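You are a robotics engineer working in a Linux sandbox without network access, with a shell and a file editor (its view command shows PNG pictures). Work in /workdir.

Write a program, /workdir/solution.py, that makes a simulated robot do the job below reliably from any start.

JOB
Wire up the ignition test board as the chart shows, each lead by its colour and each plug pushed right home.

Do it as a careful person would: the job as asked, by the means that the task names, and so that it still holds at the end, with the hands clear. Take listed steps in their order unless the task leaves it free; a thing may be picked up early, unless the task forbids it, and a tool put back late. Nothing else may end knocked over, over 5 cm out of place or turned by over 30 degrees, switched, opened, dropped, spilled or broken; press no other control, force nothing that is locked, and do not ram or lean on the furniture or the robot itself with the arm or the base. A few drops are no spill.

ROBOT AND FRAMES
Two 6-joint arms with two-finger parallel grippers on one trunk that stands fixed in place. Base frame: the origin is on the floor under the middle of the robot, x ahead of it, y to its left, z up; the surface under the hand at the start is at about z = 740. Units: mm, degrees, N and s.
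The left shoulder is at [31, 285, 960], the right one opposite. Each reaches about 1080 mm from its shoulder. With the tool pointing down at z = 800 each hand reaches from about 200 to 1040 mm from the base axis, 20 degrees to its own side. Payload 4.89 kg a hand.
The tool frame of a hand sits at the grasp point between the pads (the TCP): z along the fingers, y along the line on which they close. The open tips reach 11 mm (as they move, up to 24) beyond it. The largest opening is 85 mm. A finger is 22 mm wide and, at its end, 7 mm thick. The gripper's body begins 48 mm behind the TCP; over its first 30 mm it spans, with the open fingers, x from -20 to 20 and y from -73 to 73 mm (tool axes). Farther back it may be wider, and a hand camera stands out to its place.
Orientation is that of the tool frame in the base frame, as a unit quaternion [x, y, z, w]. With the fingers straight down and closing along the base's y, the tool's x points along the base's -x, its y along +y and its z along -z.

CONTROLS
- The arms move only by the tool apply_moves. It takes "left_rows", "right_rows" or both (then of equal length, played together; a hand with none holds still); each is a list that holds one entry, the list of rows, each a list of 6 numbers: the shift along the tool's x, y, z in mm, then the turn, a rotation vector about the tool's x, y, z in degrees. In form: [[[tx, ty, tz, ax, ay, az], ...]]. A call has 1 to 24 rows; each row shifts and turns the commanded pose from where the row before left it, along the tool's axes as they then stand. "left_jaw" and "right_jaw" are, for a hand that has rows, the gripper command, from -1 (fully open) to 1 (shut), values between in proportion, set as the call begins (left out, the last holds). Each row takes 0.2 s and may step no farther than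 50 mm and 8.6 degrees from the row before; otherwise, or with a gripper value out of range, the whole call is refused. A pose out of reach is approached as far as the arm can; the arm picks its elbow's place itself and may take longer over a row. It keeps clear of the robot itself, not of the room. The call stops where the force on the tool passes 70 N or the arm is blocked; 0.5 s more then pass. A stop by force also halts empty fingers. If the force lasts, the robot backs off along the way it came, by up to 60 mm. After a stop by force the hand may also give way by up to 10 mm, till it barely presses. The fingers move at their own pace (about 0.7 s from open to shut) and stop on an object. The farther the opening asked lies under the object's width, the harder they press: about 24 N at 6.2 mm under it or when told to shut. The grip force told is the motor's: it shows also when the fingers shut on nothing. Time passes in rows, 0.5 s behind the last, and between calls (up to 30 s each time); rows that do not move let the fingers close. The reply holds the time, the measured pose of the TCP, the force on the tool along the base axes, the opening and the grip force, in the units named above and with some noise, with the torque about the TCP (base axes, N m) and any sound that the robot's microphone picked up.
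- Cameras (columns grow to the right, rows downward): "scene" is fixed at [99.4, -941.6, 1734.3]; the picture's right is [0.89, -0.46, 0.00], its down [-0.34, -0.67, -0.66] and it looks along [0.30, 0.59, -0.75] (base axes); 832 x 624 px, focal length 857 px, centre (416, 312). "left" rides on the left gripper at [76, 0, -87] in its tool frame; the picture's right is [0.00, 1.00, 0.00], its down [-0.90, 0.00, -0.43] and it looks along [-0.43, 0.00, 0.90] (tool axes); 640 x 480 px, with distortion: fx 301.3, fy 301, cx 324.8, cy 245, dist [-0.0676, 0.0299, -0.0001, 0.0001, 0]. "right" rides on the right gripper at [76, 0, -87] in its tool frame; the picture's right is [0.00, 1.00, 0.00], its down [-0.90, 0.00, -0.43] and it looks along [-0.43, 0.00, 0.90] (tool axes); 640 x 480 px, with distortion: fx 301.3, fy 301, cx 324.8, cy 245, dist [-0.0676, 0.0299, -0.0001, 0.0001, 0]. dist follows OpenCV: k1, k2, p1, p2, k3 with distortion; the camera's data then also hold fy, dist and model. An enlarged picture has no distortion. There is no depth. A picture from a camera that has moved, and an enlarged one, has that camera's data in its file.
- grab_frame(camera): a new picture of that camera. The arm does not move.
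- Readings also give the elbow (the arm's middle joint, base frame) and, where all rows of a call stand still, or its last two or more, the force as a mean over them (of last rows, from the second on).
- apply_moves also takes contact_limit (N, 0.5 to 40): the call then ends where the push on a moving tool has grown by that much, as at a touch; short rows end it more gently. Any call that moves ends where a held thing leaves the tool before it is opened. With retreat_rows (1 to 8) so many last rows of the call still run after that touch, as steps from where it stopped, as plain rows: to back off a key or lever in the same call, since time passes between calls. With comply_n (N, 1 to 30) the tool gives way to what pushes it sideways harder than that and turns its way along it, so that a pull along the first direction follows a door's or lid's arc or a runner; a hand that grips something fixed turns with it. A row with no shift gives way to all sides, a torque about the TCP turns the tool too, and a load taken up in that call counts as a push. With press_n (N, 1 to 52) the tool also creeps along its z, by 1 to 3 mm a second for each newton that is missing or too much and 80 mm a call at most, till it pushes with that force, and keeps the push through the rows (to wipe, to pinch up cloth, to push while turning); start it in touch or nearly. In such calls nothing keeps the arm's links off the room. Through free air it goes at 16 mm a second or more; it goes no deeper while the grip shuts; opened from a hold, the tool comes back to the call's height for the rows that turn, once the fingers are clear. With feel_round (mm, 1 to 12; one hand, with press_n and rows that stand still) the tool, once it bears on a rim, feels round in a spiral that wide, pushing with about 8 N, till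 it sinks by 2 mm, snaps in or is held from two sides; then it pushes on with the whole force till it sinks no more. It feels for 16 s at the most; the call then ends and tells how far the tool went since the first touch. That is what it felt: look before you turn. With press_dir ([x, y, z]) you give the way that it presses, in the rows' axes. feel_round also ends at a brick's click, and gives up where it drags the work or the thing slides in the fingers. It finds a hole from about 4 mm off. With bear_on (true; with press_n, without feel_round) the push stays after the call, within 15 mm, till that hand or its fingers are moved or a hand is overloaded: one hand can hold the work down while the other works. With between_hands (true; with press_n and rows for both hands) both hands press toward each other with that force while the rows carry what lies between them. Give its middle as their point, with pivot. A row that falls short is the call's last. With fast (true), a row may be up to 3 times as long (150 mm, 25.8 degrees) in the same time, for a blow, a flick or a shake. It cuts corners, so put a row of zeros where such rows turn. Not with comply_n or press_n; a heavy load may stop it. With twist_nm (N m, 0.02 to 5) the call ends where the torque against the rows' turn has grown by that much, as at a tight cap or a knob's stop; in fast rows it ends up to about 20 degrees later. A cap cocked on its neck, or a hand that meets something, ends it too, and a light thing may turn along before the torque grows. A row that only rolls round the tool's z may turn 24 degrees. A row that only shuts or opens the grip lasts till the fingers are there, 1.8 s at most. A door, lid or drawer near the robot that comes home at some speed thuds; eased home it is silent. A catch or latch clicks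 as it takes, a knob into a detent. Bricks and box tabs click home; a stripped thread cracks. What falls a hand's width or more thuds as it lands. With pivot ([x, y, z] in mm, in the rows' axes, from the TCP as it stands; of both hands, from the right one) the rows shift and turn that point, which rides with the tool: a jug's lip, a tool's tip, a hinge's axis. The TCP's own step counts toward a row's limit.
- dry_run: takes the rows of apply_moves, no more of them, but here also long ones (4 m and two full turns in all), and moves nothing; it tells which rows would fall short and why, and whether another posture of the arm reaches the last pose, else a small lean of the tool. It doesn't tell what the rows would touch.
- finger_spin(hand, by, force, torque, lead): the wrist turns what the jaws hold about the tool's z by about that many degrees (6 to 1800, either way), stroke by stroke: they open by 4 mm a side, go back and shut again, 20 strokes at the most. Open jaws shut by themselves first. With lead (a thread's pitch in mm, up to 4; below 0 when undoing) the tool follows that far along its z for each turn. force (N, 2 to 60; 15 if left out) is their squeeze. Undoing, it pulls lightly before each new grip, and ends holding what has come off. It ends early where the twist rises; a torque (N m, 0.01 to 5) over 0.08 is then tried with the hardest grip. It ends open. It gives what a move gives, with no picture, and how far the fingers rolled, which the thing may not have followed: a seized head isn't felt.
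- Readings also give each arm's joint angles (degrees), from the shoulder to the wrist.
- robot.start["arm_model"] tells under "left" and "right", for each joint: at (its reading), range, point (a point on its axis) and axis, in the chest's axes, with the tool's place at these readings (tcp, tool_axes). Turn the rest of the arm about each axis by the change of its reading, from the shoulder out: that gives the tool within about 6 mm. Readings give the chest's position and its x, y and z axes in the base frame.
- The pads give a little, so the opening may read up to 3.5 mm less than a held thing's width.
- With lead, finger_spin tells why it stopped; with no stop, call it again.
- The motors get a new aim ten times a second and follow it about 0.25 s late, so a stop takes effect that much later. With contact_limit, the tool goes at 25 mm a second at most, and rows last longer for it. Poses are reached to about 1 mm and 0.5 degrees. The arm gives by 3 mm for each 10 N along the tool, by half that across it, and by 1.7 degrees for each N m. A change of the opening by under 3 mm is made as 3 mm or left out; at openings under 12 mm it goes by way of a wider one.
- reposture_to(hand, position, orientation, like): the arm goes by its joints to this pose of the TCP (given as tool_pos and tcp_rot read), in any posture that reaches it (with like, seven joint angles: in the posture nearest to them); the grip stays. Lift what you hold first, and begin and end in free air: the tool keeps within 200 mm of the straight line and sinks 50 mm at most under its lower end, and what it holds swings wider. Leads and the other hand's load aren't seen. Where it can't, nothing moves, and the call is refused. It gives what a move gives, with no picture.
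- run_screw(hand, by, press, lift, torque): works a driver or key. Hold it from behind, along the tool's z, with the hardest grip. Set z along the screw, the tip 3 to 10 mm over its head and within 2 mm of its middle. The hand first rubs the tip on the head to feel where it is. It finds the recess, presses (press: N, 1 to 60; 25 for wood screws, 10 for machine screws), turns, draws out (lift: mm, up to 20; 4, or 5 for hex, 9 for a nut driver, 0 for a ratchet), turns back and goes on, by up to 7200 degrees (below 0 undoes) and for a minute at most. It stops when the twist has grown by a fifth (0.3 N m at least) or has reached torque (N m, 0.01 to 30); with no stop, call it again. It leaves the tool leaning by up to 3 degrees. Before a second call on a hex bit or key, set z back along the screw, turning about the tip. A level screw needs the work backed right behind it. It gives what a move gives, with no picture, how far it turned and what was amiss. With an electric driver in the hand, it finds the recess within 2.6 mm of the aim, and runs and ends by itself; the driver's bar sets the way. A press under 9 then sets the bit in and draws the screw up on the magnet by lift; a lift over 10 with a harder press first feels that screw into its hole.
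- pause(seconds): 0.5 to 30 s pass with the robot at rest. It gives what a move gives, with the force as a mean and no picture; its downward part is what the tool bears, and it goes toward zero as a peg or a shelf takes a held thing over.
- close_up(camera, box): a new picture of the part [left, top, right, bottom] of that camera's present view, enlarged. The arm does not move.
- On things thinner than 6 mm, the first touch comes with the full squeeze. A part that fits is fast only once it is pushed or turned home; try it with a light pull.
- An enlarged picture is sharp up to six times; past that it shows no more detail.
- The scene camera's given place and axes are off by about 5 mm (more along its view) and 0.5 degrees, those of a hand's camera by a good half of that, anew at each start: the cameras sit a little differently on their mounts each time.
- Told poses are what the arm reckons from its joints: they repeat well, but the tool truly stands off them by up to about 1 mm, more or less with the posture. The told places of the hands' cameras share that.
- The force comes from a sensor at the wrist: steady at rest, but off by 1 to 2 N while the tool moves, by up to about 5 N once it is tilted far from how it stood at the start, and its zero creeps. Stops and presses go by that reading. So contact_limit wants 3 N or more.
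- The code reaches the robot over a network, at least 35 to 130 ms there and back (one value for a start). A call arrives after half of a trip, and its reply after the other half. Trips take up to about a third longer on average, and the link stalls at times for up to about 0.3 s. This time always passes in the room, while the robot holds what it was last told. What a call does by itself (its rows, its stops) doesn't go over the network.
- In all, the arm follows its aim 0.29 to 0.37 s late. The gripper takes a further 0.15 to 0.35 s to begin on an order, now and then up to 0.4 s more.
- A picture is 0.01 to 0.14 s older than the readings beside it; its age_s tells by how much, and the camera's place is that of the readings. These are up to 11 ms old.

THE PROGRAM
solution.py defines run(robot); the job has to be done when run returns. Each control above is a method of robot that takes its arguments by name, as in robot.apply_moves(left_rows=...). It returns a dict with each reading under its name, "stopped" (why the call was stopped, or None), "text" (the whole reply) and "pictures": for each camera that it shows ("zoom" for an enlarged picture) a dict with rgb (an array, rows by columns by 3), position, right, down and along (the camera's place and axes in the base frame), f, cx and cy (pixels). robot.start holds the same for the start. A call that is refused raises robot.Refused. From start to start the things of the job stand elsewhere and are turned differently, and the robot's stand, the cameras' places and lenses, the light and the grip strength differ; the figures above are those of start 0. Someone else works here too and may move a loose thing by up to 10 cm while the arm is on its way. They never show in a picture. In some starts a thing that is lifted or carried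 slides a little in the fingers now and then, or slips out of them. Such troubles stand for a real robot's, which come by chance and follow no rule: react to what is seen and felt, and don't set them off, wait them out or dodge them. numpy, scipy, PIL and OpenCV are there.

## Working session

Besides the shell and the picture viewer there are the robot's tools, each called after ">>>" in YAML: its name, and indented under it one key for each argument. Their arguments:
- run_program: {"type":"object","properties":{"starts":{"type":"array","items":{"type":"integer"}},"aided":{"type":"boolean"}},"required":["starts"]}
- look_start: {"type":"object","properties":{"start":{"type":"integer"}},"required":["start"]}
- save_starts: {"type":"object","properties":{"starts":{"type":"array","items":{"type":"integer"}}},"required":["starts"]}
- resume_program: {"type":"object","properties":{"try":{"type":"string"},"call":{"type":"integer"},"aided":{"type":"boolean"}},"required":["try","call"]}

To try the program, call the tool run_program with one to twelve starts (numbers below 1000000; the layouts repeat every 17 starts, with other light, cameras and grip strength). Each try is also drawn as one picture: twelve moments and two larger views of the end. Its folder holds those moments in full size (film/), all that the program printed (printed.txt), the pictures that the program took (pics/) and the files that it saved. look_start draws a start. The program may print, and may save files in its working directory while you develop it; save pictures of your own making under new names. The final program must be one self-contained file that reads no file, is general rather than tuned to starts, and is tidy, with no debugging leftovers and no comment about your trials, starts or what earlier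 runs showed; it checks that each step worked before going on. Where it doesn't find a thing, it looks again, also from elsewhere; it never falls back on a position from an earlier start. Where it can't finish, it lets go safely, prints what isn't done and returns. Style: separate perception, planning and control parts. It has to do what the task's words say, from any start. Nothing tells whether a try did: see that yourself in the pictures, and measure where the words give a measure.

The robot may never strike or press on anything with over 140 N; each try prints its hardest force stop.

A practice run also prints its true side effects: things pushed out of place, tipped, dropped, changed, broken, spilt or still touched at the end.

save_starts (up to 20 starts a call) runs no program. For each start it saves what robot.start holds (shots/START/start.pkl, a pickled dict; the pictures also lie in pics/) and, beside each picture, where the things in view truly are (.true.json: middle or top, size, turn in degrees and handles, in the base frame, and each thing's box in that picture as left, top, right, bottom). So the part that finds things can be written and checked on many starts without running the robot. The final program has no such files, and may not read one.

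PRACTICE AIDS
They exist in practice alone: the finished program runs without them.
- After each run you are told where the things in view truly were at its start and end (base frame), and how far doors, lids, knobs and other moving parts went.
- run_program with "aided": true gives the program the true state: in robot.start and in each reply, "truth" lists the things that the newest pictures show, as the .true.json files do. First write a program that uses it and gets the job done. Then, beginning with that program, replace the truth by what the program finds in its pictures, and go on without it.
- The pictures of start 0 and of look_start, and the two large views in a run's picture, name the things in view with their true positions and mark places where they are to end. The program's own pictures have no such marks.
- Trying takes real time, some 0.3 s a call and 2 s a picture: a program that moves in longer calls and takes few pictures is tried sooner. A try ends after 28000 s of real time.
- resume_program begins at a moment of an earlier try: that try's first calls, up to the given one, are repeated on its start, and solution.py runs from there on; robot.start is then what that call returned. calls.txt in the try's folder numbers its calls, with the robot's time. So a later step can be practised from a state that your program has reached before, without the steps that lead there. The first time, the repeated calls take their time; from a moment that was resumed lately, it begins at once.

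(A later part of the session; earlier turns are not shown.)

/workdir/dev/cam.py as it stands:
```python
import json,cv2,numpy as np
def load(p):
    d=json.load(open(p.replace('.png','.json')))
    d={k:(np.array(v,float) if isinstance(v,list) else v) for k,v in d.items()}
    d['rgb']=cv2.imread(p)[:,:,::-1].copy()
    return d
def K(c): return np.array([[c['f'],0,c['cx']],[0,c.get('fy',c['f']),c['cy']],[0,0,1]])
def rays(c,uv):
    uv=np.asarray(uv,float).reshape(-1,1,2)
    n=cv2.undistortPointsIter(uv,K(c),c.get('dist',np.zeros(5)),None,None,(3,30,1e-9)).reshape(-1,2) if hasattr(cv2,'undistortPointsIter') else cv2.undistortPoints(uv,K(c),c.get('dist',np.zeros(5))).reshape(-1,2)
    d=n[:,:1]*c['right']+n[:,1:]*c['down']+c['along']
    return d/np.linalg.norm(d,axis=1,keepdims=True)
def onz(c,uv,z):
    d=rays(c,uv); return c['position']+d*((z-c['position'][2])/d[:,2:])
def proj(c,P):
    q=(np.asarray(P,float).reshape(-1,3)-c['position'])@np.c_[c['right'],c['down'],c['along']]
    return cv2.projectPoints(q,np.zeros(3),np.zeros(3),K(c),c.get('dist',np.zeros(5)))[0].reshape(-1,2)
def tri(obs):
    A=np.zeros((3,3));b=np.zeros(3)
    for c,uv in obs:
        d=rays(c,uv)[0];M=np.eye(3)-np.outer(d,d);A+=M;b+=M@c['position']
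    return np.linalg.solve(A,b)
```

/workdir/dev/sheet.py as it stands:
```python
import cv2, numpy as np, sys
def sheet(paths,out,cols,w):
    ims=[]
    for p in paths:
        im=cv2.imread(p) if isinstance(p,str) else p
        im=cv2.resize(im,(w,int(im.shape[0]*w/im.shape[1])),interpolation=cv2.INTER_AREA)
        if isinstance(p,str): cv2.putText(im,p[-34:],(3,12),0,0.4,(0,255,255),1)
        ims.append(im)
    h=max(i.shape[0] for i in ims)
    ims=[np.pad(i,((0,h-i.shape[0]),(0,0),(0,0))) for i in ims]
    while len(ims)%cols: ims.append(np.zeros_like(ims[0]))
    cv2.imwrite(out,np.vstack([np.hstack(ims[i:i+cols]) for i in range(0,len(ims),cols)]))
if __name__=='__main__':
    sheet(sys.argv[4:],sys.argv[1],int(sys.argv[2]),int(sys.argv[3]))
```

```bash
cd /workdir && cat dev/tail.txt; cat dev/g.sh; cat dev/pics.py; cat dev/ed.py; cat dev/lib.py; ls runs
```

```text
# ---- development harness ----
import pickle as _pk, time as _tm, traceback as _tb
_LOG=[]; _REC=[]; _ST={'n':0,'t':0,'pic':0,'truth':{}}
np.set_printoptions(precision=1,suppress=True,linewidth=220)
def _log(*a): _LOG.append(f"[{_ST['n']} t{_ST['t']:.0f} p{_ST['pic']}] "+' '.join(str(x) for x in a))
class _Proxy:
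    def __init__(s,r): s.r=r; s.start=r.start; s.Refused=r.Refused; _REC.append(('start',{},s.slim(r.start)))
    def slim(s,r): return {k:({c:{kk:vv for kk,vv in p.items() if kk!='rgb'} for c,p in v.items()} if k=='pictures' else v) for k,v in r.items()}
    def __getattr__(s,name):
        def f(**k):
            r=getattr(s.r,name)(**k); _ST['n']+=1; _ST['t']=r.get('time_s',_ST['t']); _REC.append((name,k,s.slim(r)))
            if name in('close_up','grab_frame'): _ST['pic']+=1; _ST['truth']=r.get('truth',[])
            if r.get('stopped') and 'contact_limit' not in k: _log('  STOP',r['stopped'])
            for l in r['text'].splitlines():
                if l and not l.startswith(('left_','right_','left joints','right joints','chest','time','stops so far')) and name=='apply_moves' and 'contact_limit' not in k: _log('  TXT',l[:130])
            return r
        return f
def _tr(p):
    c=[t for t in _ST['truth'] if t['name']==p.colour+' plug']
    if not c: return ''
    m=p.point(6); t=min(c,key=lambda t:np.linalg.norm(t['centre']-m))
    return f" err{m-t['centre']} truetilt{90-t['tilt']}"
def _pl(p,b=None):
    if p is None: return 'None'
    c=p.centre if b is None else b.local(p.centre)+[0,0,44]
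    return f"{p.colour} {c} yaw{yaw_of(p.axis):.0f} tilt{p.tilt:.0f} s{p.score:.2f}"
def _wrap(owner,name,after=None,before=None):
    g=globals(); f=g[name] if owner is None else getattr(owner,name)
    def w(*a,**k):
        if before: before(*a,**k)
        r=f(*a,**k)
        if after: after(r,*a,**k)
        return r
    if owner is None: g[name]=w
    else: setattr(owner,name,w)
def _ends(r,j,v):
    for c in j.unfinished(): _log('  ends' if c in r else '  old ',' | '.join(_pl(e.plug,j.board)+f" w{len(e.wire)}"+(' COV' if e.covered else '') for e in j.ends[c]) or c)
_wrap(Job,'note_leads',_ends)
_wrap(Job,'find_board',lambda r,j:_log('board',r,j.board,[(h.mount.shift,h.mount.turn) for h in j.robot.hands.values()]))
_wrap(Job,'transfer',lambda r,j,t,m:_log('TRANSFER ->',r),lambda j,t,m:_log('TRANSFER',_pl(t.plug,j.board),t.socket,f'c{t.cost:.2f}',m.hand,m.lean,round(m.yaw)))
_wrap(Job,'shift',None,lambda j,s,h:_log('SHIFT',s.plug.colour+('' if s.then else ' RAKE'),j.board.local(s.pinch.position),'open',s.opening,'to',j.board.local(s.way[-1].position),f'yaw{s.pinch.yaw:.0f}>{s.way[-1].yaw:.0f} cost{s.cost:.2f}'))
_wrap(Job,'inspect',lambda r,j:_log('INSPECT',r))
_wrap(Robot,'go',lambda r,s,h,g,*a,**k:r or _log('  nogo',h.name,g.position,round(g.yaw),round(g.pitch),'at',h.position))
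_wrap(None,'track_plug',lambda r,v,p,*a:_log('  track',_pl(r),'d',r.centre-p.centre,_tr(r)))
_wrap(None,'pick',lambda r,room,h,p,l:_log('  pick',r and (r.centre,round(yaw_of([r.axis[2],r.axis[0]]))),'open',h.opening,'grip',h.read('grip_force'),'z',h.position[2]))
_wrap(None,'fit_held_plug',lambda r,v,p,*a:_log('  held',_pl(r),'d',r.centre-p.centre,'dtip',r.point(24)-p.point(24),_tr(r)))
_wrap(Plugging,'watch_from',lambda r,s,w:_log('  watch',r,'offs',list(s.offsets.items()),round(w.yaw),round(w.pitch)))
_wrap(Plugging,'line_up',lambda r,s:_log('  line_up',r,'miss',s.plug.point(24)-s.socket))
_wrap(Job,'unmask',lambda r,j,c,v:r and _log('  PHANTOM',_pl(j.room.phantoms[-1],j.board)))
_wrap(Job,'step',lambda r,j:_log('  stepped',dict(j.setbacks),round(_tm.process_time())))
_wrap(Robot,'park',lambda r,s,h:r or _log('  NOPARK',h.name,h.position))
def _pushlog(s): _ST['push']=len(_REC); _ST['ps']=s
def _pushed(r,s):
    h=s.hand.name; out=[]
    for n,k,q in _REC[_ST['push']:]:
        tip=np.array(q[h+'_tool_pos'])+Rotation.from_quat(q[h+'_tcp_rot']).as_matrix()@s.held.point(24)
        out.append(f"{s.socket[2]-tip[2]:.1f}/{q[h+'_ft_force'][2]:.0f}"+('*' if 'snap' in q['text'] else ''))
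    _log('  push',r,' '.join(out),'F',s.hand.force)
_wrap(Plugging,'push',_pushed,_pushlog)
_wrap(None,'standing_height',lambda r,v,c,s:_log('  standing',c,r,_tr(seated_plug(c,s))))
def _pressed(r,h,p):
    _log('  PRESS_DOWN',' '.join(f"{p.position[2]-q[h.name+'_tool_pos'][2]:.1f}/{q[h.name+'_ft_force'][2]:.0f}/o{q[h.name+'_opening']:.0f}"+('*' if 'snap' in q['text'] else '') for n,k,q in _REC[_ST['push']:]))
_wrap(None,'press_down',_pressed,lambda h,p:_pushlog(h))
_wrap(None,'put_back',lambda r,*a:_log('  LAY_DOWN'))
_wrap(Plugging,'feel_for_hole',lambda r,s:_log('  FEEL',r,'miss',s.plug.point(24)-s.socket,_REC[-1][2]['text'][:400].split('left_')[0]))
import os as _os
_CFG=eval(open('/workdir/dev/cfg.txt').read()) if _os.path.exists('/workdir/dev/cfg.txt') else {}
def _resume(robot):
    rec=_pk.load(open(f"/workdir/runs/{_CFG['run']}/rec.pkl",'rb')); st=dict(rec[0][2])
    for k,a,q in rec[1:_CFG['call']+1]: st.update({x:y for x,y in q.items() if x.startswith(HANDS)})
    st['pictures']={c:dict(p,rgb=np.zeros((480,640,3))) for c,p in rec[0][2]['pictures'].items()}
    for h in HANDS:
        R0,R1=(Rotation.from_quat(q[h+'_tcp_rot']).as_matrix() for q in (rec[0][2],st)); p=st['pictures'][h]
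        p['position']=np.array(st[h+'_tool_pos'])+R1@R0.T@(np.array(p['position'])-rec[0][2][h+'_tool_pos'])
        for k in ('right','down','along'): p[k]=R1@R0.T@np.array(p[k])
    robot.start=st
    d=[d for d in _pk.load(open('/workdir/dev/survey2.pkl','rb')) if d['run']==_CFG['run']][0]
    def fb(j):
        j.room.board=Board(*d['b']); j.room.plugged=dict(_CFG['plugged'])
        for h,hand in j.robot.hands.items(): hand.mount.shift,hand.mount.turn,hand.mount.white=d['M'][h]
        return True
    Job.find_board=fb
if _CFG.get('offsets'):
    _push=Plugging.push
    def _offpush(s):
        if _CFG['offsets']: s.socket0=s.socket; s.socket=s.socket+_CFG['offsets'].pop(0); s.hand.settle(s.pose(3.5)); r=_push(s); s.socket=s.socket0; return r
        return _push(s)
    Plugging.push=_offpush
_run=run
def run(robot):
    t=_tm.process_time()
    robot=_Proxy(robot)
    if _CFG.get('run'): _resume(robot)
    try: _run(robot)
    except Exception:
        _log(_tb.format_exc()); print(_tb.format_exc()[-600:])
    import resource; _log('cpu',round(_tm.process_time()-t),'MB',resource.getrusage(0).ru_maxrss//1000)
    open('log.txt','w').write('\n'.join(_LOG)+'\n'); _pk.dump(_REC,open('rec.pkl','wb'))
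    print(_LOG[-1],'T',sum('TRANSFER ->' in l for l in _LOG),'S',sum('SHIFT' in l for l in _LOG),'P',sum('PRESS_DOWN' in l for l in _LOG))
#!/bin/bash
# compact story of a run
grep "TRANSFER\|SHIFT\|NOPARK\|STOP\|PHANTOM\|LAY\|INSPECT\|TXT\|PRESS\|Trace\|Error" /workdir/runs/$1/log.txt | grep -v "heard: snap\|TXT stopped" | sed 's/hand out of reach, approached as far as the arm can: row [0-9, ]*(row [0-9]*://; s/stopped in row [0-9]* //; s/; the commanded.*//; s/  */ /g' | cut -c1-125 | awk '{k=$4$5$6; if($5=="->"){printf "   => %s\n",$6} else if(k!=p||$4=="TRANSFER")print; p=k}' | sed ':a;N;$!ba;s/\n   =>/ =>/g'
import sys,glob,pickle,os
sys.path.insert(0,'/workdir/dev')
from sheet import sheet
def picfiles(run):
    fs=sorted(f for f in glob.glob(f'/workdir/runs/{run}/pics/*.png') if not os.path.basename(f).startswith('000_'))
    return sorted(fs,key=lambda f:int(os.path.basename(f).split('_')[0]))
if __name__=='__main__':
    fs=picfiles(sys.argv[1]); sheet([fs[int(p)-1] for p in sys.argv[4:]],'/workdir/dev/s1.png',int(sys.argv[2]),int(sys.argv[3]))
def edit(f,pairs):
    f='/workdir/'+f; s=open(f).read()
    for a,b in pairs:
        assert a in s,(f,a)
        s=s.replace(a,b)
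    open(f,'w').write(s)
def between(f,a,b,new):
    f='/workdir/'+f; s=open(f).read(); i=s.index(a); j=s.index(b,i) if b else len(s)
    open(f,'w').write(s[:i]+new+s[j:])
import glob,os,json,pickle,sys,time
src=''.join(open(f).read() for f in sorted(glob.glob('/workdir/src/*.py')))
open('/workdir/dev/_all.py','w').write(src)
exec(compile(src,'/workdir/dev/_all.py','exec'))
from cam import load
from sheet import sheet
def mounts0(): return {h:Mount(np.zeros(3),np.zeros(3),np.ones(3)) for h in HANDS}
np.set_printoptions(precision=2,suppress=True,linewidth=200)
def getdata(i):
    d=pickle.load(open('/workdir/dev/survey.pkl','rb'))[i]; M={h:Mount(*d['M'][h]) for h in HANDS}
    V=[View(load(f),'left' if 'left' in f else 'right',M['left' if 'left' in f else 'right']) for f in d['files']]
    return V,Board(*d['b']),d['plugs']
IDS=[1,2,3,5,6,8,9,11,13,14,15,16]
002_start1
003_start0
004_start0
005_start0
006_start1
006_start11
006_start13
006_start14
006_start15
006_start16
006_start2
006_start3
006_start5
006_start6
006_start8
006_start9
007_start0
008_start0
009_start0
010_start1
010_start2
010_start3
010_start9
011_start1
011_start10
011_start12
011_start14
011_start16
011_start2
011_start3
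011_start4
011_start6
011_start7
012_start1
```

View /workdir/start0/pics/000_scene.png

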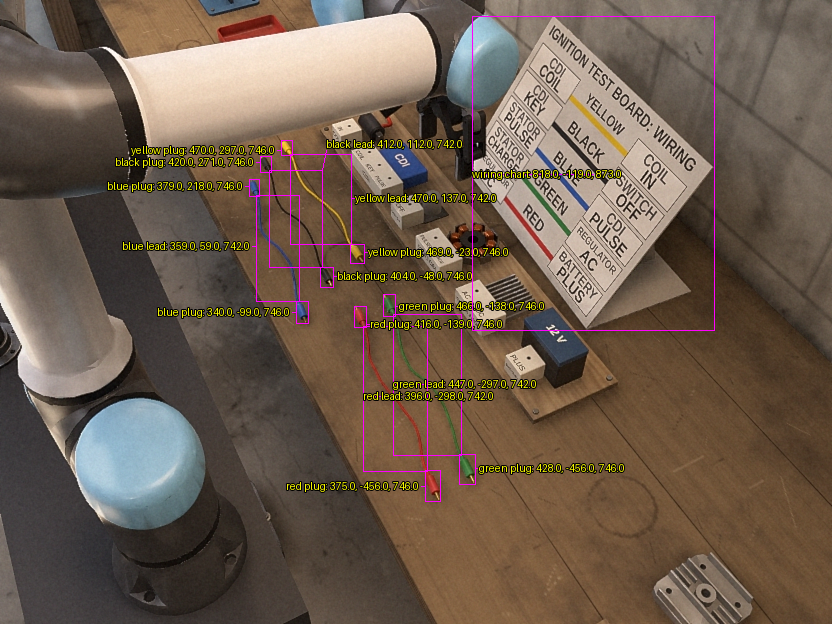

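```bash
cd /workdir && cat dev/mkdata3.py dev/t_cross.py dev/t_lay.py; nproc; free -g; ls -la dev/cross.pkl
```

```text
from t_ph import *
from pics import picfiles
# view sets that contain crossings, with the ends found in them
sets=[]
for i in (1,2,5,6,9,11,13,14,16):
    V,b,P=getdata(i); room=Room(np.array([m.points[0] for m in M.values()])); room.board=b
    sets.append((f'L{i}',V,room))
for k,d in enumerate(D):
    if (d['run'],d['p']) in [('011_start1',p) for p in (15,94,97,102,105,182,238)]+[('011_start10',p) for p in (15,50,100)]+[('011_start12',p) for p in (65,70)]+[('011_start14',42)]+[('011_start6',p) for p in (85,104)]:
        V,room=get(d); sets.append((d['run'][4:]+'p'+str(d['p']),V,room))
out=[]
for name,V,room in sets:
    ends={c:[End(e.plug,trace_wire(V,e.plug,275 if len(room.empty_sockets(c))==2 else 200)) for e in find_lead(V,c,room)] for c in WIRING if room.empty_sockets(c)}
    for v in V: v.__dict__.pop('classes',None); v.rgb=v.rgb.astype(np.uint8)
    View.blurred.cache_clear(); View.patches.cache_clear()
    out.append((name,V,room,ends)); print(name,{c:[len(e.wire) for e in ends[c]] for c in ends},flush=True)
pickle.dump(out,open('cross.pkl','wb'))
from lib import *
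for i in IDS:
    V,b,plugs=getdata(i); room=Room(); room.board=b
    for v in V:
        ax=v.told_axes@np.array([[0,1,0],[-.903,0,-.43],[-.43,0,.903]]); p=v.told_position-ax@CAMERA_PLACE
        B=finger_balls(85); v.hide(np.c_[B[:,:3]@ax.T+p,B[:,3]+3])
    vs=V[5:8]+V[9:12]
    L=[e for col in WIRING for e in find_lead(vs,col,room)]
    print('--',i,{(e.plug.colour,int(b.local(e.plug.centre)[0]),o.plug.colour) for e in L for o in L if o.plug.colour!=e.plug.colour and is_covered(vs,e,[o])})
from lib import *
from pics import picfiles
runs={1:'011_start1',3:'011_start3',4:'011_start4',6:'011_start6',7:'011_start7',10:'011_start10',12:'011_start12',14:'011_start14',2:'010_start2',9:'010_start9',0:'009_start0'}
ims=[]
for i in map(int,sys.argv[1:]):
    if i in IDS: V,b,P=getdata(i)
    else:
        fs=[f for f in picfiles(runs[i]) if 'zoom' not in f][:12]; M=mounts0(); V=[View(load(f),'left' if 'left' in f else 'right',M['left' if 'left' in f else 'right']) for f in fs]
        b=match_board(np.concatenate([spot_holes(v) for v in V[:2]]))
        for reach in (12,4): b,c=calibrate(V,b,M,reach)
        V=[v for v in V if v.axes[2,2]<-0.85 and v.position[0]<420]
    g=level_grid(b.place(300,-160,BENCH_Z+2),115,470,0.6)[::-1,::-1]
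    best=np.zeros(g.shape[:2]); im=np.zeros(g.shape)
    for v in V:
        px=v.project(g); s=v.sample(v.rgb/v.mount.white,g); w=np.isfinite(s[...,0])*(px[...,1]<265)/np.linalg.norm(g-v.position,axis=2)
        m=w>best; im[m]=s[m]; best[m]=w[m]
    im=np.clip(im*1.3,0,255).astype(np.uint8)[...,::-1].copy(); cv2.putText(im,str(i),(5,25),0,1,(0,255,255),2); ims.append(im)
sheet(ims,'s1.png',2,950)
2
               total        used        free      shared  buff/cache   available
Mem:               3           0           3           0           0           3
Swap:              0           0           0
-rw-r--r-- 1 agent agent 173573797 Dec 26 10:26 dev/cross.pkl
```

```bash
cd /workdir && grep -n "FEEL\|push \|STOP\|standing\|PRESS" runs/012_start1/log.txt | cut -c1-330; dev/g.sh 012_start1
```

```text
35:[96 t868 p33]   STOP stopped in row 2 (left hand): it sank and bears again, or is held from two sides; the commanded pose is now the measured one
38:[96 t868 p33]   FEEL True miss [ 0.2 -1.9 -8. ] time_s: 868.4
41:[99 t873 p33]   push True -2.3/-1 0.9/12 0.0/-0 8.0/1 8.1/13 12.3/8* 12.3/12 F [ 0.6  0.7 11.8]
42:[104 t878 p35]   standing black -1.0  err[ 0.3  0.1 -0.5] truetilt89
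76:[191 t1039 p61]   FEEL True miss [-3.  -0.1 -5.4] time_s: 1039.4
78:[194 t1045 p61]   push True -1.7/-1 1.1/11 0.5/-1 5.4/6 7.7/22 11.5/19 13.6/21 F [ 8.8 -0.1 21.3]
79:[199 t1049 p63]   standing black None  err[8.2 5.1 0.5] truetilt2
107:[275 t1174 p93]   STOP stopped in row 2 (left hand): it sank and bears again, or is held from two sides; the commanded pose is now the measured one
110:[275 t1174 p93]   FEEL True miss [ 1.9  3.3 -7.7] time_s: 1173.8
113:[279 t1180 p93]   push True -1.4/-0 1.4/14 1.3/1 7.7/-0 8.4/14 12.7/10* 12.7/15 12.8/22 F [-2.9  3.2 21.6]
114:[284 t1185 p95]   standing yellow -0.5  err[ 0.3  0.1 -0.5] truetilt88
323:[736 t1791 p332]   standing yellow 1.0  err[ 0.3  0.1 -0.5] truetilt88
324:[738 t1793 p333]   standing black -0.75  err[ 0.3  0.1 -0.5] truetilt90
325:[740 t1794 p334]   standing blue 0.5  err[ 0.2  0.1 -0.5] truetilt89
326:[742 t1797 p335]   standing blue -0.25  err[ 0.1  0.1 -0.5] truetilt90
327:[744 t1799 p336]   standing green 0.0  err[ 0.1  0.1 -0.5] truetilt89
328:[746 t1801 p337]   standing green -0.25  err[ 0.1  0.1 -0.5] truetilt89
329:[748 t1803 p338]   standing red 0.0  err[ 0.   0.1 -0.5] truetilt89
334:[750 t1805 p339]   standing red 0.0  err[-0.   0.1 -0.5] truetilt90
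[6 t711 p3] SHIFT black [ 15.6 -134.7 -19.8] open 19 to [ -22.6 -131. -17.8] yaw88>77 cost0.65
[67 t814 p26] TRANSFER black [ 344.9 -159.4 6.6] yaw-93 tilt0 s0.46 CDI KEY c0.48 left 45 0
[96 t868 p33] STOP (left hand): it sank and bears again, or is held from two sides
[96 t868 p33] TXT the left tool went since the first touch: [-0.7, -2.3, -7.7] => True
[113 t892 p39] SHIFT black [ 25.3 -157.8 -19.8] open 19 to [ 76.9 -194.6 -17.8] yaw-48>-14 cost0.35
[168 t990 p54] TRANSFER black [ 136.9 -180.4 6.7] yaw-175 tilt1 s0.56 SWITCH OFF c1.60 left 45 0
[191 t1039 p61] TXT the left tool went since the first touch: [-2.6, -0.4, -4.2] => False
[243 t1119 p84] TRANSFER yellow [ 282.3 -136.1 6.5] yaw-142 tilt0 s0.48 CDI COIL c0.00 left 45 0
[275 t1174 p93] STOP (left hand): it sank and bears again, or is held from two sides
[275 t1174 p93] TXT the left tool went since the first touch: [2.1, 2.8, -6.9] => True
[750 t1805 p339] INSPECT []
```

```bash
cd /workdir && for r in 011_start1 011_start3 011_start4 011_start6 011_start7 011_start10 011_start12 011_start14; do echo == $r; dev/g.sh $r | cut -c1-110; done | head -230
```

```text
== 011_start1
[31 t52 p15] TRANSFER red [ 581. -137.6 6.6] yaw-75 tilt-0 s0.58 REGULATOR DC c0.31 left 45 -15 => True
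[70 t195 p27] TRANSFER red [ 355.4 -130.8 6.6] yaw155 tilt0 s0.53 BATTERY PLUS c0.00 right 45 -30 => True
[107 t263 p40] SHIFT blue [ 279.3 -160.8 -19.8] open 25 to [ 339.3 -230. -17.8] yaw82>72 cost0.54
[122 t303 p43] TRANSFER blue [ 46.7 -128.5 6.6] yaw74 tilt0 s0.58 CDI PULSE c0.29 left 45 0 => True
[160 t373 p55] TRANSFER blue [ 307.6 -174.2 6.5] yaw-158 tilt-0 s0.61 STATOR PULSE c0.00 right 45 0 => True
[198 t445 p67] SHIFT green [321.1 -89.6 -19.8] open 25 to [ 291.1 -158. -17.8] yaw-88>-76 cost0.39
[212 t478 p70] TRANSFER green [588.9 -79.9 6.6] yaw-73 tilt0 s0.54 STATOR CHARGE c0.18 right 45 0 => True
[248 t546 p82] TRANSFER green [ 274.6 -153.6 6.6] yaw179 tilt0 s0.57 REGULATOR AC c0.00 right 45 0 => True
[283 t607 p94] SHIFT black [ 132.2 -121.1 -19.8] open 16 to [ 193.1 -173.8 -17.8] yaw80>71 cost0.53
[300 t644 p99] SHIFT yellow [ 218.4 -115.9 -19.8] open 25 to [ 278.4 -206. -17.8] yaw84>72 cost0.65
[314 t680 p102] SHIFT black [ 206. -166.8 -15.4] open 16 to [ 260.7 -183.7 -13.4] yaw78>89 cost0.67
[330 t712 p107] TRANSFER black [ 28.4 -135.1 6.6] yaw88 tilt0 s0.49 CDI KEY c1.89 right 45 0 => False
[348 t748 p114] TRANSFER black [ 28.5 -135.4 6.7] yaw88 tilt1 s0.50 CDI KEY c1.89 right 45 0 => False
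[366 t784 p121] TRANSFER black [ 28.7 -136. 6.6] yaw86 tilt0 s0.49 CDI KEY c1.89 right 45 0 => False
[382 t820 p126] SHIFT yellow [ 274.3 -203. -16.3] open 16 to [ 330.8 -209.8 -14.5] yaw66>74 cost0.86
[413 t894 p133] TRANSFER yellow [ 196.9 -171.5 6.9] yaw-107 tilt2 s0.36 COIL IN c1.32 left 45 30 => False
[430 t924 p139] TRANSFER yellow [ 443. -233.5 8.9] yaw-108 tilt-6 s0.58 COIL IN c2.92 left 45 30 => False
[444 t949 p144] TRANSFER yellow [ 445.7 -234.4 6.6] yaw-108 tilt0 s0.58 COIL IN c2.92 left 45 30 => False
[460 t974 p151] SHIFT black [ 366.1 -192. -19.8] open 16 to [ 422.4 -191.5 -17.8] yaw66>77 cost0.74
[478 t1015 p156] TRANSFER black [ 493. -217.5 6.6] yaw-105 tilt-0 s0.55 SWITCH OFF c1.82 left 45 0
[519 t1090 p165] PRESS_DOWN -51.9/-1/o19 -4.0/0/o19 -4.8/3/o7 -4.8/3/o7 -3.7/21/o8 -3.5/26/o8 -3.2/31/o10 -4.6
[530 t1105 p171] SHIFT black [ 212.2 -124.1 -19.8] open 16 to [ 229.4 -136.4 -17.8] yaw-29>-12 cost0.26
[545 t1132 p175] SHIFT black [255.8 -59.2 17.9] open 16 to [297.6 -64.1 19.9] yaw0>-5 cost0.51
[560 t1160 p179] SHIFT black [293. -59.6 19.9] open 16 to [294.4 -62.8 21.8] yaw3>17 cost0.51
[575 t1187 p183] TRANSFER black [ 244.7 -169.3 6.6] yaw177 tilt0 s0.50 CDI KEY c1.60 left 45 0 => False
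[590 t1210 p189] TRANSFER black [ 245.4 -169.2 6.7] yaw-179 tilt1 s0.48 CDI KEY c1.60 left 45 0 => False
[605 t1233 p195] TRANSFER black [ 245.5 -169.1 6.6] yaw-178 tilt0 s0.51 CDI KEY c1.60 left 45 0 => False
[620 t1256 p201] TRANSFER black [ 245.5 -169.1 6.6] yaw-177 tilt0 s0.49 CDI KEY c1.60 left 45 0 => False
[635 t1279 p207] TRANSFER black [ 245.6 -169.3 7.3] yaw-178 tilt-3 s0.47 CDI KEY c1.60 left 38 0 => False
[650 t1306 p212] TRANSFER yellow [ 444.7 -194. 6.7] yaw-150 tilt0 s0.46 CDI COIL c1.29 left 45 0 => True
[686 t1371 p224] SHIFT yellow [197.2 -54.1 23.9] open 16 to [112.1 -83.3 23.8] yaw32>68 cost0.48
[700 t1402 p227] SHIFT yellow [190.9 -92.5 -4.3] open 16 to [ 137. -126.4 -6. ] yaw-25>16 cost0.30
[714 t1430 p230] SHIFT yellow [125.8 -64.4 8. ] open 16 to [ 77.7 -86.3 8.9] yaw11>21 cost0.41
[728 t1458 p233] TRANSFER yellow [ 115.4 -153.1 8.4] yaw174 tilt9 s0.46 COIL IN c0.00 left 45 30 => False
[742 t1480 p238] TRANSFER yellow [ 116.2 -153.5 7.4] yaw171 tilt4 s0.45 COIL IN c1.60 left 45 30 => False
[756 t1502 p243] TRANSFER yellow [ 115.1 -153.6 7.2] yaw175 tilt3 s0.45 COIL IN c1.60 left 45 30 => False
[770 t1523 p248] TRANSFER yellow [ 116.1 -153.8 8.1] yaw173 tilt7 s0.47 COIL IN c1.60 left 45 30 => False
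[784 t1544 p253] TRANSFER yellow [ 116.7 -153.9 7.4] yaw171 tilt4 s0.48 COIL IN c1.60 left 45 30 => False
[798 t1565 p258] TRANSFER yellow [84.1 10.3 52. ] yaw7 tilt-4 s0.45 COIL IN c0.00 left 45 45 => False
[811 t1591 p263] TRANSFER yellow [ 117. -154.1 8. ] yaw172 tilt7 s0.47 COIL IN c1.60 left 45 30 => False
[837 t1634 p268] PRESS_DOWN -51.2/0/o20 -4.0/-0/o20 -4.0/-0/o7 -4.0/-0/o7 1.1/10/o7* 1.2/15/o7 1.3/20/o7 1.4/2
[851 t1655 p274] INSPECT []
== 011_start3
[30 t48 p15] TRANSFER blue [ -30.3 -193.6 7.1] yaw102 tilt-2 s0.54 CDI PULSE c0.23 right 45 0 => True
[69 t162 p27] TRANSFER blue [ 298.9 -143.4 7.2] yaw-141 tilt2 s0.53 STATOR PULSE c0.00 right 45 0 => True
[111 t238 p41] SHIFT black [ 181.1 -106. -19.6] open 25 to [ 211.1 -158. -17.6] yaw-82>-93 cost0.36
[128 t278 p46] TRANSFER black [ -95.7 -135.9 6.8] yaw91 tilt0 s0.50 CDI KEY c0.18 right 45 15 => True
[169 t357 p59] TRANSFER black [ 230.5 -155.4 7.3] yaw180 tilt-1 s0.38 SWITCH OFF c0.00 left 45 0 => True
[206 t422 p72] TRANSFER red [ 597.8 -250. 6.9] yaw-101 tilt-1 s0.66 REGULATOR DC c0.28 right 45 60 => True
[242 t488 p84] TRANSFER red [ 355.7 -152.4 7. ] yaw162 tilt2 s0.54 BATTERY PLUS c0.00 right 45 -30 => True
[277 t547 p97] SHIFT yellow [ 32.4 -65. -19.6] open 16 to [ -24.8 -132.2 -17.6] yaw81>88 cost0.71
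[292 t584 p100] TRANSFER yellow [234.4 -75. 9.3] yaw-72 tilt13 s0.42 CDI COIL c0.20 left 45 0 => True
[333 t656 p112] TRANSFER yellow [ -78.8 -121.6 8. ] yaw152 tilt6 s0.43 COIL IN c0.00 right 45 30 => True
[373 t728 p124] SHIFT green [707.5 -45.9 -19.6] open 25 to [ 647.5 -134. -17.6] yaw-86>-105 cost2.60
[387 t761 p127] SHIFT green [394.1 -72.9 -19.6] open 16 to [ 425.1 -155.9 -17.6] yaw72>87 cost0.57
[401 t793 p130] TRANSFER green [ 660.4 -135.6 6.7] yaw-121 tilt0 s0.57 REGULATOR AC c0.18 left 45 0 => True
[442 t870 p142] TRANSFER green [ 364. -147.1 6.7] yaw177 tilt0 s0.59 STATOR CHARGE c0.00 right 45 0 => True
[488 t948 p152] PRESS_DOWN -51.4/-0/o19 -3.9/-1/o19 -3.9/-1/o6 -3.9/-1/o6 0.2/14/o7 0.3/20/o7 0.5/28/o7 -0.1/2
[510 t978 p162] INSPECT []
== 011_start4
[30 t126 p15] TRANSFER green [ 606.9 -209.3 5.9] yaw-96 tilt-0 s0.65 REGULATOR AC c0.40 right 45 60 => True
[70 t199 p29] TRANSFER green [ 309.7 -161.2 9.7] yaw166 tilt21 s0.58 STATOR CHARGE c0.00 right 45 0 => True
[108 t265 p41] TRANSFER red [367.9 -92.9 6.2] yaw74 tilt-2 s0.51 REGULATOR DC c0.51 right 45 -15 => True
[145 t334 p53] SHIFT red [ 648.3 -122.4 -20.5] open 16 to [ 584.7 -121.8 -18.5] yaw10>15 cost0.26
[159 t365 p56] TRANSFER red [ 588.6 -140.3 5.9] yaw157 tilt0 s0.50 BATTERY PLUS c0.00 right 52 -30 => False
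[173 t390 p61] TRANSFER red [570.9 3.5 77.6] yaw-54 tilt48 s0.53 BATTERY PLUS c0.00 right 52 45 => False
[181 t410 p65] SHIFT red [ 607.1 -109.5 -20.5] open 16 to [ 546.3 -124.1 -18.5] yaw-33>18 cost0.30
[195 t443 p68] TRANSFER red [ 555.4 -160.8 6. ] yaw-174 tilt1 s0.57 BATTERY PLUS c0.00 left 45 -45 => True
[273 t564 p92] TRANSFER black [ -5.5 -109.2 5.8] yaw90 tilt0 s0.49 CDI KEY c0.50 left 45 0 => True
[313 t634 p105] TRANSFER black [ 308.8 -123.4 6.4] yaw-151 tilt1 s0.54 SWITCH OFF c0.00 left 45 0 => True
[350 t697 p117] TRANSFER yellow [ 53.9 -144.5 5.9] yaw84 tilt-0 s0.51 CDI COIL c0.35 left 45 0 => True
[387 t764 p129] TRANSFER yellow [ 261.8 -144.6 6.4] yaw-150 tilt3 s0.50 COIL IN c0.00 left 45 15 => True
[422 t824 p141] TRANSFER blue [ -82.5 -251.9 5.9] yaw95 tilt-0 s0.74 CDI PULSE c0.53 left 45 30 => True
[465 t894 p155] TRANSFER blue [ 248. -179.1 6.1] yaw179 tilt-0 s0.65 STATOR PULSE c0.00 right 45 0 => True
[517 t984 p174] INSPECT []
== 011_start6
[30 t39 p15] TRANSFER red [ 697.3 -162.3 5.2] yaw-86 tilt-0 s0.64 REGULATOR DC c0.21 left 45 -30 => True
[69 t160 p27] TRANSFER red [ 386.4 -143.3 5.7] yaw163 tilt3 s0.59 BATTERY PLUS c0.41 right 45 -30 => True
[103 t224 p39] SHIFT black [ 190.8 -109.7 -21.3] open 25 to [ 340.8 -206. -19.3] yaw-86>-210 cost0.88
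[122 t274 p44] SHIFT green [ 425.3 -110.1 -21.3] open 25 to [ 425.3 -182. -19.3] yaw-79>-65 cost0.82
[136 t309 p47] TRANSFER black [467. 16.5 51.4] yaw58 tilt33 s0.29 SWITCH OFF c0.24 left 45 0 => False
[147 t337 p52] SHIFT green [ 425.2 -182.5 -21.3] open 25 to [ 395.2 -182. -19.3] yaw-67>-67 cost0.45
[175 t404 p58] TRANSFER green [660.6 -70.9 5. ] yaw-57 tilt-0 s0.59 REGULATOR AC c0.52 right 45 0 => True
[218 t477 p72] TRANSFER green [ 390.1 -186.5 5.1] yaw-178 tilt0 s0.63 STATOR CHARGE c0.00 right 45 0 => True
[255 t538 p86] PHANTOM black [407.4 -88.2 94.2] yaw123 tilt-35 s0.27
[256 t538 p87] TRANSFER yellow [ 51. -194.5 5.1] yaw93 tilt-0 s0.55 COIL IN c0.24 right 45 45 => True
[296 t618 p99] TRANSFER yellow [24.1 45.6 45. ] yaw-22 tilt53 s0.48 CDI COIL c0.00 left 52 0 => False
[307 t640 p104] TRANSFER blue [240.4 -84. 6.8] yaw-88 tilt8 s0.48 CDI PULSE c0.86 left 45 0 => True
[343 t704 p116] TRANSFER blue [ 42.4 -165.3 5.6] yaw165 tilt2 s0.60 STATOR PULSE c0.00 right 45 0 => True
[380 t772 p128] TRANSFER yellow [57.6 10.8 80.8] yaw-105 tilt-5 s0.38 CDI COIL c0.00 left 45 0 => False
[402 t808 p136] SHIFT yellow [195.5 -82.4 -9.3] open 16 to [ 108.3 -135.1 -11. ] yaw40>33 cost0.41
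[416 t840 p139] TRANSFER yellow [ 121.3 -158.3 6.3] yaw-176 tilt6 s0.49 CDI COIL c0.00 left 45 0 => True
[452 t896 p153] TRANSFER black [ 111. -116.5 5. ] yaw109 tilt0 s0.50 SWITCH OFF c0.23 left 45 0 => True
[493 t963 p166] TRANSFER black [ 341.1 -181. 5.5] yaw167 tilt2 s0.57 CDI KEY c0.00 left 45 0 => True
[547 t1048 p185] INSPECT []
== 011_start7
[32 t40 p17] TRANSFER blue [123.4 -3.5 91.8] yaw-26 tilt58 s0.61 STATOR PULSE c0.24 right 45 0 => False
[42 t115 p21] TRANSFER black [ 19.1 -180.7 5.1] yaw80 tilt-0 s0.57 CDI KEY c0.30 right 45 15 => True
[85 t202 p34] TRANSFER black [ 278.5 -161.2 5.1] yaw-154 tilt-0 s0.54 SWITCH OFF c0.00 left 45 0 => True
[120 t268 p46] TRANSFER red [ 629.9 -211.4 5.1] yaw-101 tilt0 s0.62 REGULATOR DC c0.30 right 45 60 => True
[159 t340 p58] SHIFT red [ 352.2 -106.4 -21.3] open 16 to [ 415.5 -131.3 -19.3] yaw-31>-38 cost0.25
[173 t373 p61] TRANSFER red [ 392. -168.6 5.3] yaw-175 tilt1 s0.58 BATTERY PLUS c0.00 right 45 -30 => True
[209 t438 p73] TRANSFER yellow [ 309.9 -114.9 5.6] yaw-90 tilt2 s0.42 CDI COIL c0.68 left 45 0 => True
[246 t508 p85] TRANSFER yellow [ 56.8 101.5 63.7] yaw-58 tilt19 s0.45 COIL IN c0.00 left 45 30 => False
[260 t538 p92] SHIFT yellow [ -32.6 -113.5 -21.3] open 25 to [ -10. -134. -19.3] yaw-18>-35 cost0.53
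[290 t611 p98] TRANSFER yellow [28.6 17.5 65.3] yaw154 tilt43 s0.48 COIL IN c0.00 left 45 30 => False
[307 t638 p104] TRANSFER yellow [ -10. -135.1 7.2] yaw168 tilt8 s0.44 COIL IN c0.00 right 45 30 => True
[348 t714 p116] SHIFT green [333.3 -78.4 -21.3] open 16 to [ 272.3 -145.5 -19.3] yaw75>94 cost0.69
[363 t752 p119] TRANSFER green [512.9 -88.1 5.1] yaw-75 tilt0 s0.57 STATOR CHARGE c0.22 right 45 0 => True
[402 t825 p131] TRANSFER green [ 213.7 -134. 5.6] yaw152 tilt3 s0.57 REGULATOR AC c0.00 right 45 0 => True
[442 t897 p143] TRANSFER blue [-131.8 -132.8 5.2] yaw80 tilt-1 s0.55 CDI PULSE c1.02 right 45 0 => True
[480 t967 p153] NOPARK right [407.6 135. 862.1]
[486 t982 p155] TRANSFER blue [551.5 37.1 83.6] yaw-81 tilt26 s0.33 STATOR PULSE c0.00 right 45 0 => False
[495 t1001 p159] TRANSFER blue [ 203.1 -181.9 5.1] yaw171 tilt0 s0.65 STATOR PULSE c0.00 right 45 0 => True
[549 t1090 p178] INSPECT []
== 011_start10
[30 t48 p15] TRANSFER blue [120. 32.7 79.8] yaw41 tilt40 s0.63 CDI PULSE c0.66 left 45 0 => False
[39 t70 p19] TRANSFER blue [ 377.1 -142.2 7.4] yaw-93 tilt-0 s0.59 CDI PULSE c0.57 left 45 0 => True
[77 t205 p31] TRANSFER blue [137.9 -8. 95.3] yaw-32 tilt47 s0.59 STATOR PULSE c0.00 right 45 0 => False
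[87 t233 p35] SHIFT blue [ 62.9 -80.2 -14.8] open 16 to [ 128.8 -116. -13.9] yaw-28>-32 cost0.31
[101 t266 p38] TRANSFER blue [ 104.5 -155.8 7.2] yaw-172 tilt0 s0.55 STATOR PULSE c0.00 right 45 0 => True
[138 t338 p50] TRANSFER green [ 320.9 -246.7 7.1] yaw114 tilt0 s0.63 REGULATOR AC c0.77 right 45 0 => True
[175 t403 p62] TRANSFER green [ 613.9 -101.2 7.4] yaw-144 tilt-1 s0.52 STATOR CHARGE c0.00 right 45 0 => True
[209 t464 p74] TRANSFER red [ 468.3 -128.4 7.2] yaw92 tilt-0 s0.54 BATTERY PLUS c0.79 right 45 -30 => True
[251 t534 p88] TRANSFER red [ 785.8 -106.7 7.1] yaw-152 tilt0 s0.56 REGULATOR DC c0.00 right 45 60 => True
[287 t593 p102] PHANTOM black [628.7 11.2 69.9] yaw-45 tilt27 s0.27
[288 t593 p103] SHIFT black [550.8 -3.2 54. ] open 16 to [ 433. -212.2 -11.6] yaw-72>-111 cost1.66
[304 t642 p107] SHIFT black [551.2 -3.2 52.5] open 16 to [ 433.4 -212. -12.1] yaw-68>-107 cost1.66
[320 t688 p111] SHIFT black [549.6 -4.7 55.3] open 16 to [ 431.6 -210. -8.2] yaw-66>-107 cost1.72
[336 t734 p115] TRANSFER black [ 162. -111.6 7.2] yaw-83 tilt-0 s0.43 SWITCH OFF c2.60 left 45 0 => True
[378 t808 p129] SHIFT black [456. -12.1 72.3] open 16 to [ 337. -128.1 29.5] yaw-55>-138 cost0.83
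[395 t858 p132] SHIFT black [ 43.7 -69.3 -11.5] open 16 to [ 156.8 -133.2 -12.4] yaw-69>-39 cost0.55
[411 t895 p136] TRANSFER black [ 132.5 -162.1 7.2] yaw176 tilt0 s0.53 CDI KEY c0.00 left 45 0 => True
[449 t959 p148] SHIFT yellow [ 7.9 -71.5 -19.2] open 16 to [ 20.5 -148.1 -17.2] yaw47>103 cost0.63
[463 t991 p151] TRANSFER yellow [287. -75.2 7.2] yaw-70 tilt-0 s0.46 CDI COIL c0.18 left 45 0 => True
[500 t1055 p163] TRANSFER yellow [ 71.2 -14.5 98.9] yaw-45 tilt40 s0.50 COIL IN c0.00 left 45 30 => False
[508 t1072 p167] TRANSFER yellow [ -29.4 -147.5 7.9] yaw168 tilt4 s0.48 COIL IN c0.00 right 45 30 => True
[565 t1168 p186] INSPECT []
== 011_start12
[32 t40 p17] TRANSFER green [372.2 -94.3 5.8] yaw82 tilt-1 s0.52 STATOR CHARGE c0.20 right 45 0 => True
[70 t158 p29] TRANSFER green [ 579.5 -106.3 5.5] yaw-137 tilt0 s0.51 REGULATOR AC c0.00 right 45 0 => True
[106 t226 p41] TRANSFER red [ 326.8 -215.2 5.4] yaw86 tilt0 s0.63 REGULATOR DC c0.27 right 45 0 => True
[144 t298 p53] TRANSFER red [ 627.4 -185.8 5.5] yaw-162 tilt0 s0.54 BATTERY PLUS c0.00 right 45 0 => True
[183 t368 p65] TRANSFER yellow [ 77.9 -150.3 5.4] yaw82 tilt0 s0.33 CDI COIL c1.00 left 45 0 => False
[203 t406 p72] TRANSFER black [ 266.5 -198.1 7.4] yaw-108 tilt10 s0.54 CDI KEY c0.34 left 45 0 => True
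[240 t472 p85] TRANSFER black [ -33.5 -108.9 5.4] yaw148 tilt0 s0.41 SWITCH OFF c0.00 left 45 0 => True
[279 t540 p97] TRANSFER blue [ -74. -213.7 5.8] yaw96 tilt-2 s0.56 CDI PULSE c0.33 left 45 0 => True
[321 t611 p111] TRANSFER blue [ 263.8 -176. 6. ] yaw-171 tilt2 s0.58 STATOR PULSE c0.00 right 45 0 => True
[360 t681 p123] TRANSFER yellow [ 342.9 -154.5 6.5] yaw-88 tilt3 s0.48 CDI COIL c0.60 left 45 0 => True
[400 t754 p135] TRANSFER yellow [ -10.8 -141.4 6.1] yaw177 tilt0 s0.44 COIL IN c0.00 left 45 0 => True
[450 t835 p154] INSPECT []
== 011_start14
[30 t48 p15] TRANSFER green [659.4 -88.1 6.7] yaw-77 tilt0 s0.58 REGULATOR AC c0.19 left 45 0 => True
[70 t157 p27] TRANSFER green [ 345. -150.1 6.7] yaw169 tilt0 s0.59 STATOR CHARGE c0.00 right 45 0 => True
[118 t241 p44] TRANSFER black [ -48. -190. 6.7] yaw100 tilt0 s0.52 CDI KEY c0.18 right 45 15 => True
[157 t316 p57] TRANSFER black [ 248.2 -126.5 6.7] yaw-106 tilt0 s0.48 SWITCH OFF c1.00 left 45 0 => True
[196 t386 p69] SHIFT blue [ 233.7 -103.8 -19.6] open 25 to [ 353.7 -158. -17.6] yaw37>-44 cost1.89
[241 t499 p78] TRANSFER blue [ 430.8 -183.6 6.7] yaw-168 tilt-0 s0.55 STATOR PULSE c1.89 right 45 0 => True
[280 t572 p90] SHIFT blue [228.2 -27. 52.8] open 16 to [ 280.8 -121. 53.4] yaw18>32 cost0.65
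[294 t603 p93] SHIFT blue [222.3 -24.1 61.1] open 16 to [ 273.5 -118.4 61.3] yaw14>29 cost0.68
[308 t634 p96] SHIFT blue [224. -20.3 64.1] open 16 to [ 274.1 -114.2 64.4] yaw6>22 cost0.67
[322 t665 p99] SHIFT blue [224.1 -23.5 65.7] open 16 to [ 275.6 -118.2 66.3] yaw15>29 cost0.70
[336 t697 p102] SHIFT blue [218.3 -27.1 37.5] open 16 to [ 271.8 -124.2 36.7] yaw12>26 cost0.57
[350 t726 p105] SHIFT blue [235.7 68.1 37.5] open 16 to [277.7 -22.8 36.8] yaw-18>3 cost0.81
[364 t758 p108] SHIFT blue [278.7 -43. 3.3] open 16 to [262.4 -67.9 4.8] yaw-67>-21 cost0.69
[379 t793 p111] SHIFT RAKE [ 90.2 -60. -18.8] open 0 to [ 90.2 -134.3 -17. ] yaw0>0 cost5.00
[394 t824 p114] SHIFT yellow [294.1 -94.2 -19.6] open 16 to [ 228. -182.8 -17.6] yaw-61>-84 cost0.85
[408 t858 p117] TRANSFER blue [110.7 39.4 69.5] yaw42 tilt43 s0.59 CDI PULSE c0.00 left 45 0 => False
[416 t878 p121] TRANSFER yellow [ 302.2 -173. 7.3] yaw-86 tilt1 s0.54 CDI COIL c0.18 left 45 0 => True
[452 t941 p133] TRANSFER yellow [ -19.1 -153.1 7.2] yaw167 tilt2 s0.46 COIL IN c0.00 left 45 45 => True
[494 t1011 p145] SHIFT red [411.2 -70.3 -19.6] open 16 to [ 430.4 -154. -17.6] yaw-80>-54 cost1.06
[509 t1046 p148] TRANSFER red [588.4 -68.4 6.7] yaw-63 tilt0 s0.55 REGULATOR DC c0.64 right 45 -15 => True
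[546 t1111 p160] SHIFT red [ 321.4 -100.7 -19.6] open 25 to [ 381.4 -158. -17.6] yaw-40>-37 cost0.19
[560 t1140 p163] TRANSFER red [ 379. -155.9 6.8] yaw165 tilt0 s0.56 BATTERY PLUS c0.00 right 45 -30 => True
[597 t1202 p175] SHIFT RAKE [184.6 -60.3 -18.8] open 0 to [ 184.6 -134.6 -17. ] yaw0>0 cost5.00
[612 t1231 p178] SHIFT blue [162.1 -89.2 -19.6] open 25 to [ 222.1 -158. -17.6] yaw-71>-34 cost0.29
[626 t1261 p181] TRANSFER blue [ 218.7 -155.7 6.8] yaw147 tilt0 s0.59 CDI PULSE c0.00 left 45 0 => True
[670 t1338 p191] STOP (left hand): the held thing left the tool
[672 t1342 p191] PRESS_DOWN -51.9/-0/o19 -3.0/-1/o19 -4.3/-0/o19 -4.3/-0/o8 -4.3/-0/o8 0.8/12/o8 0.5/19/o2 0.6
[694 t1371 p201] INSPECT []
```

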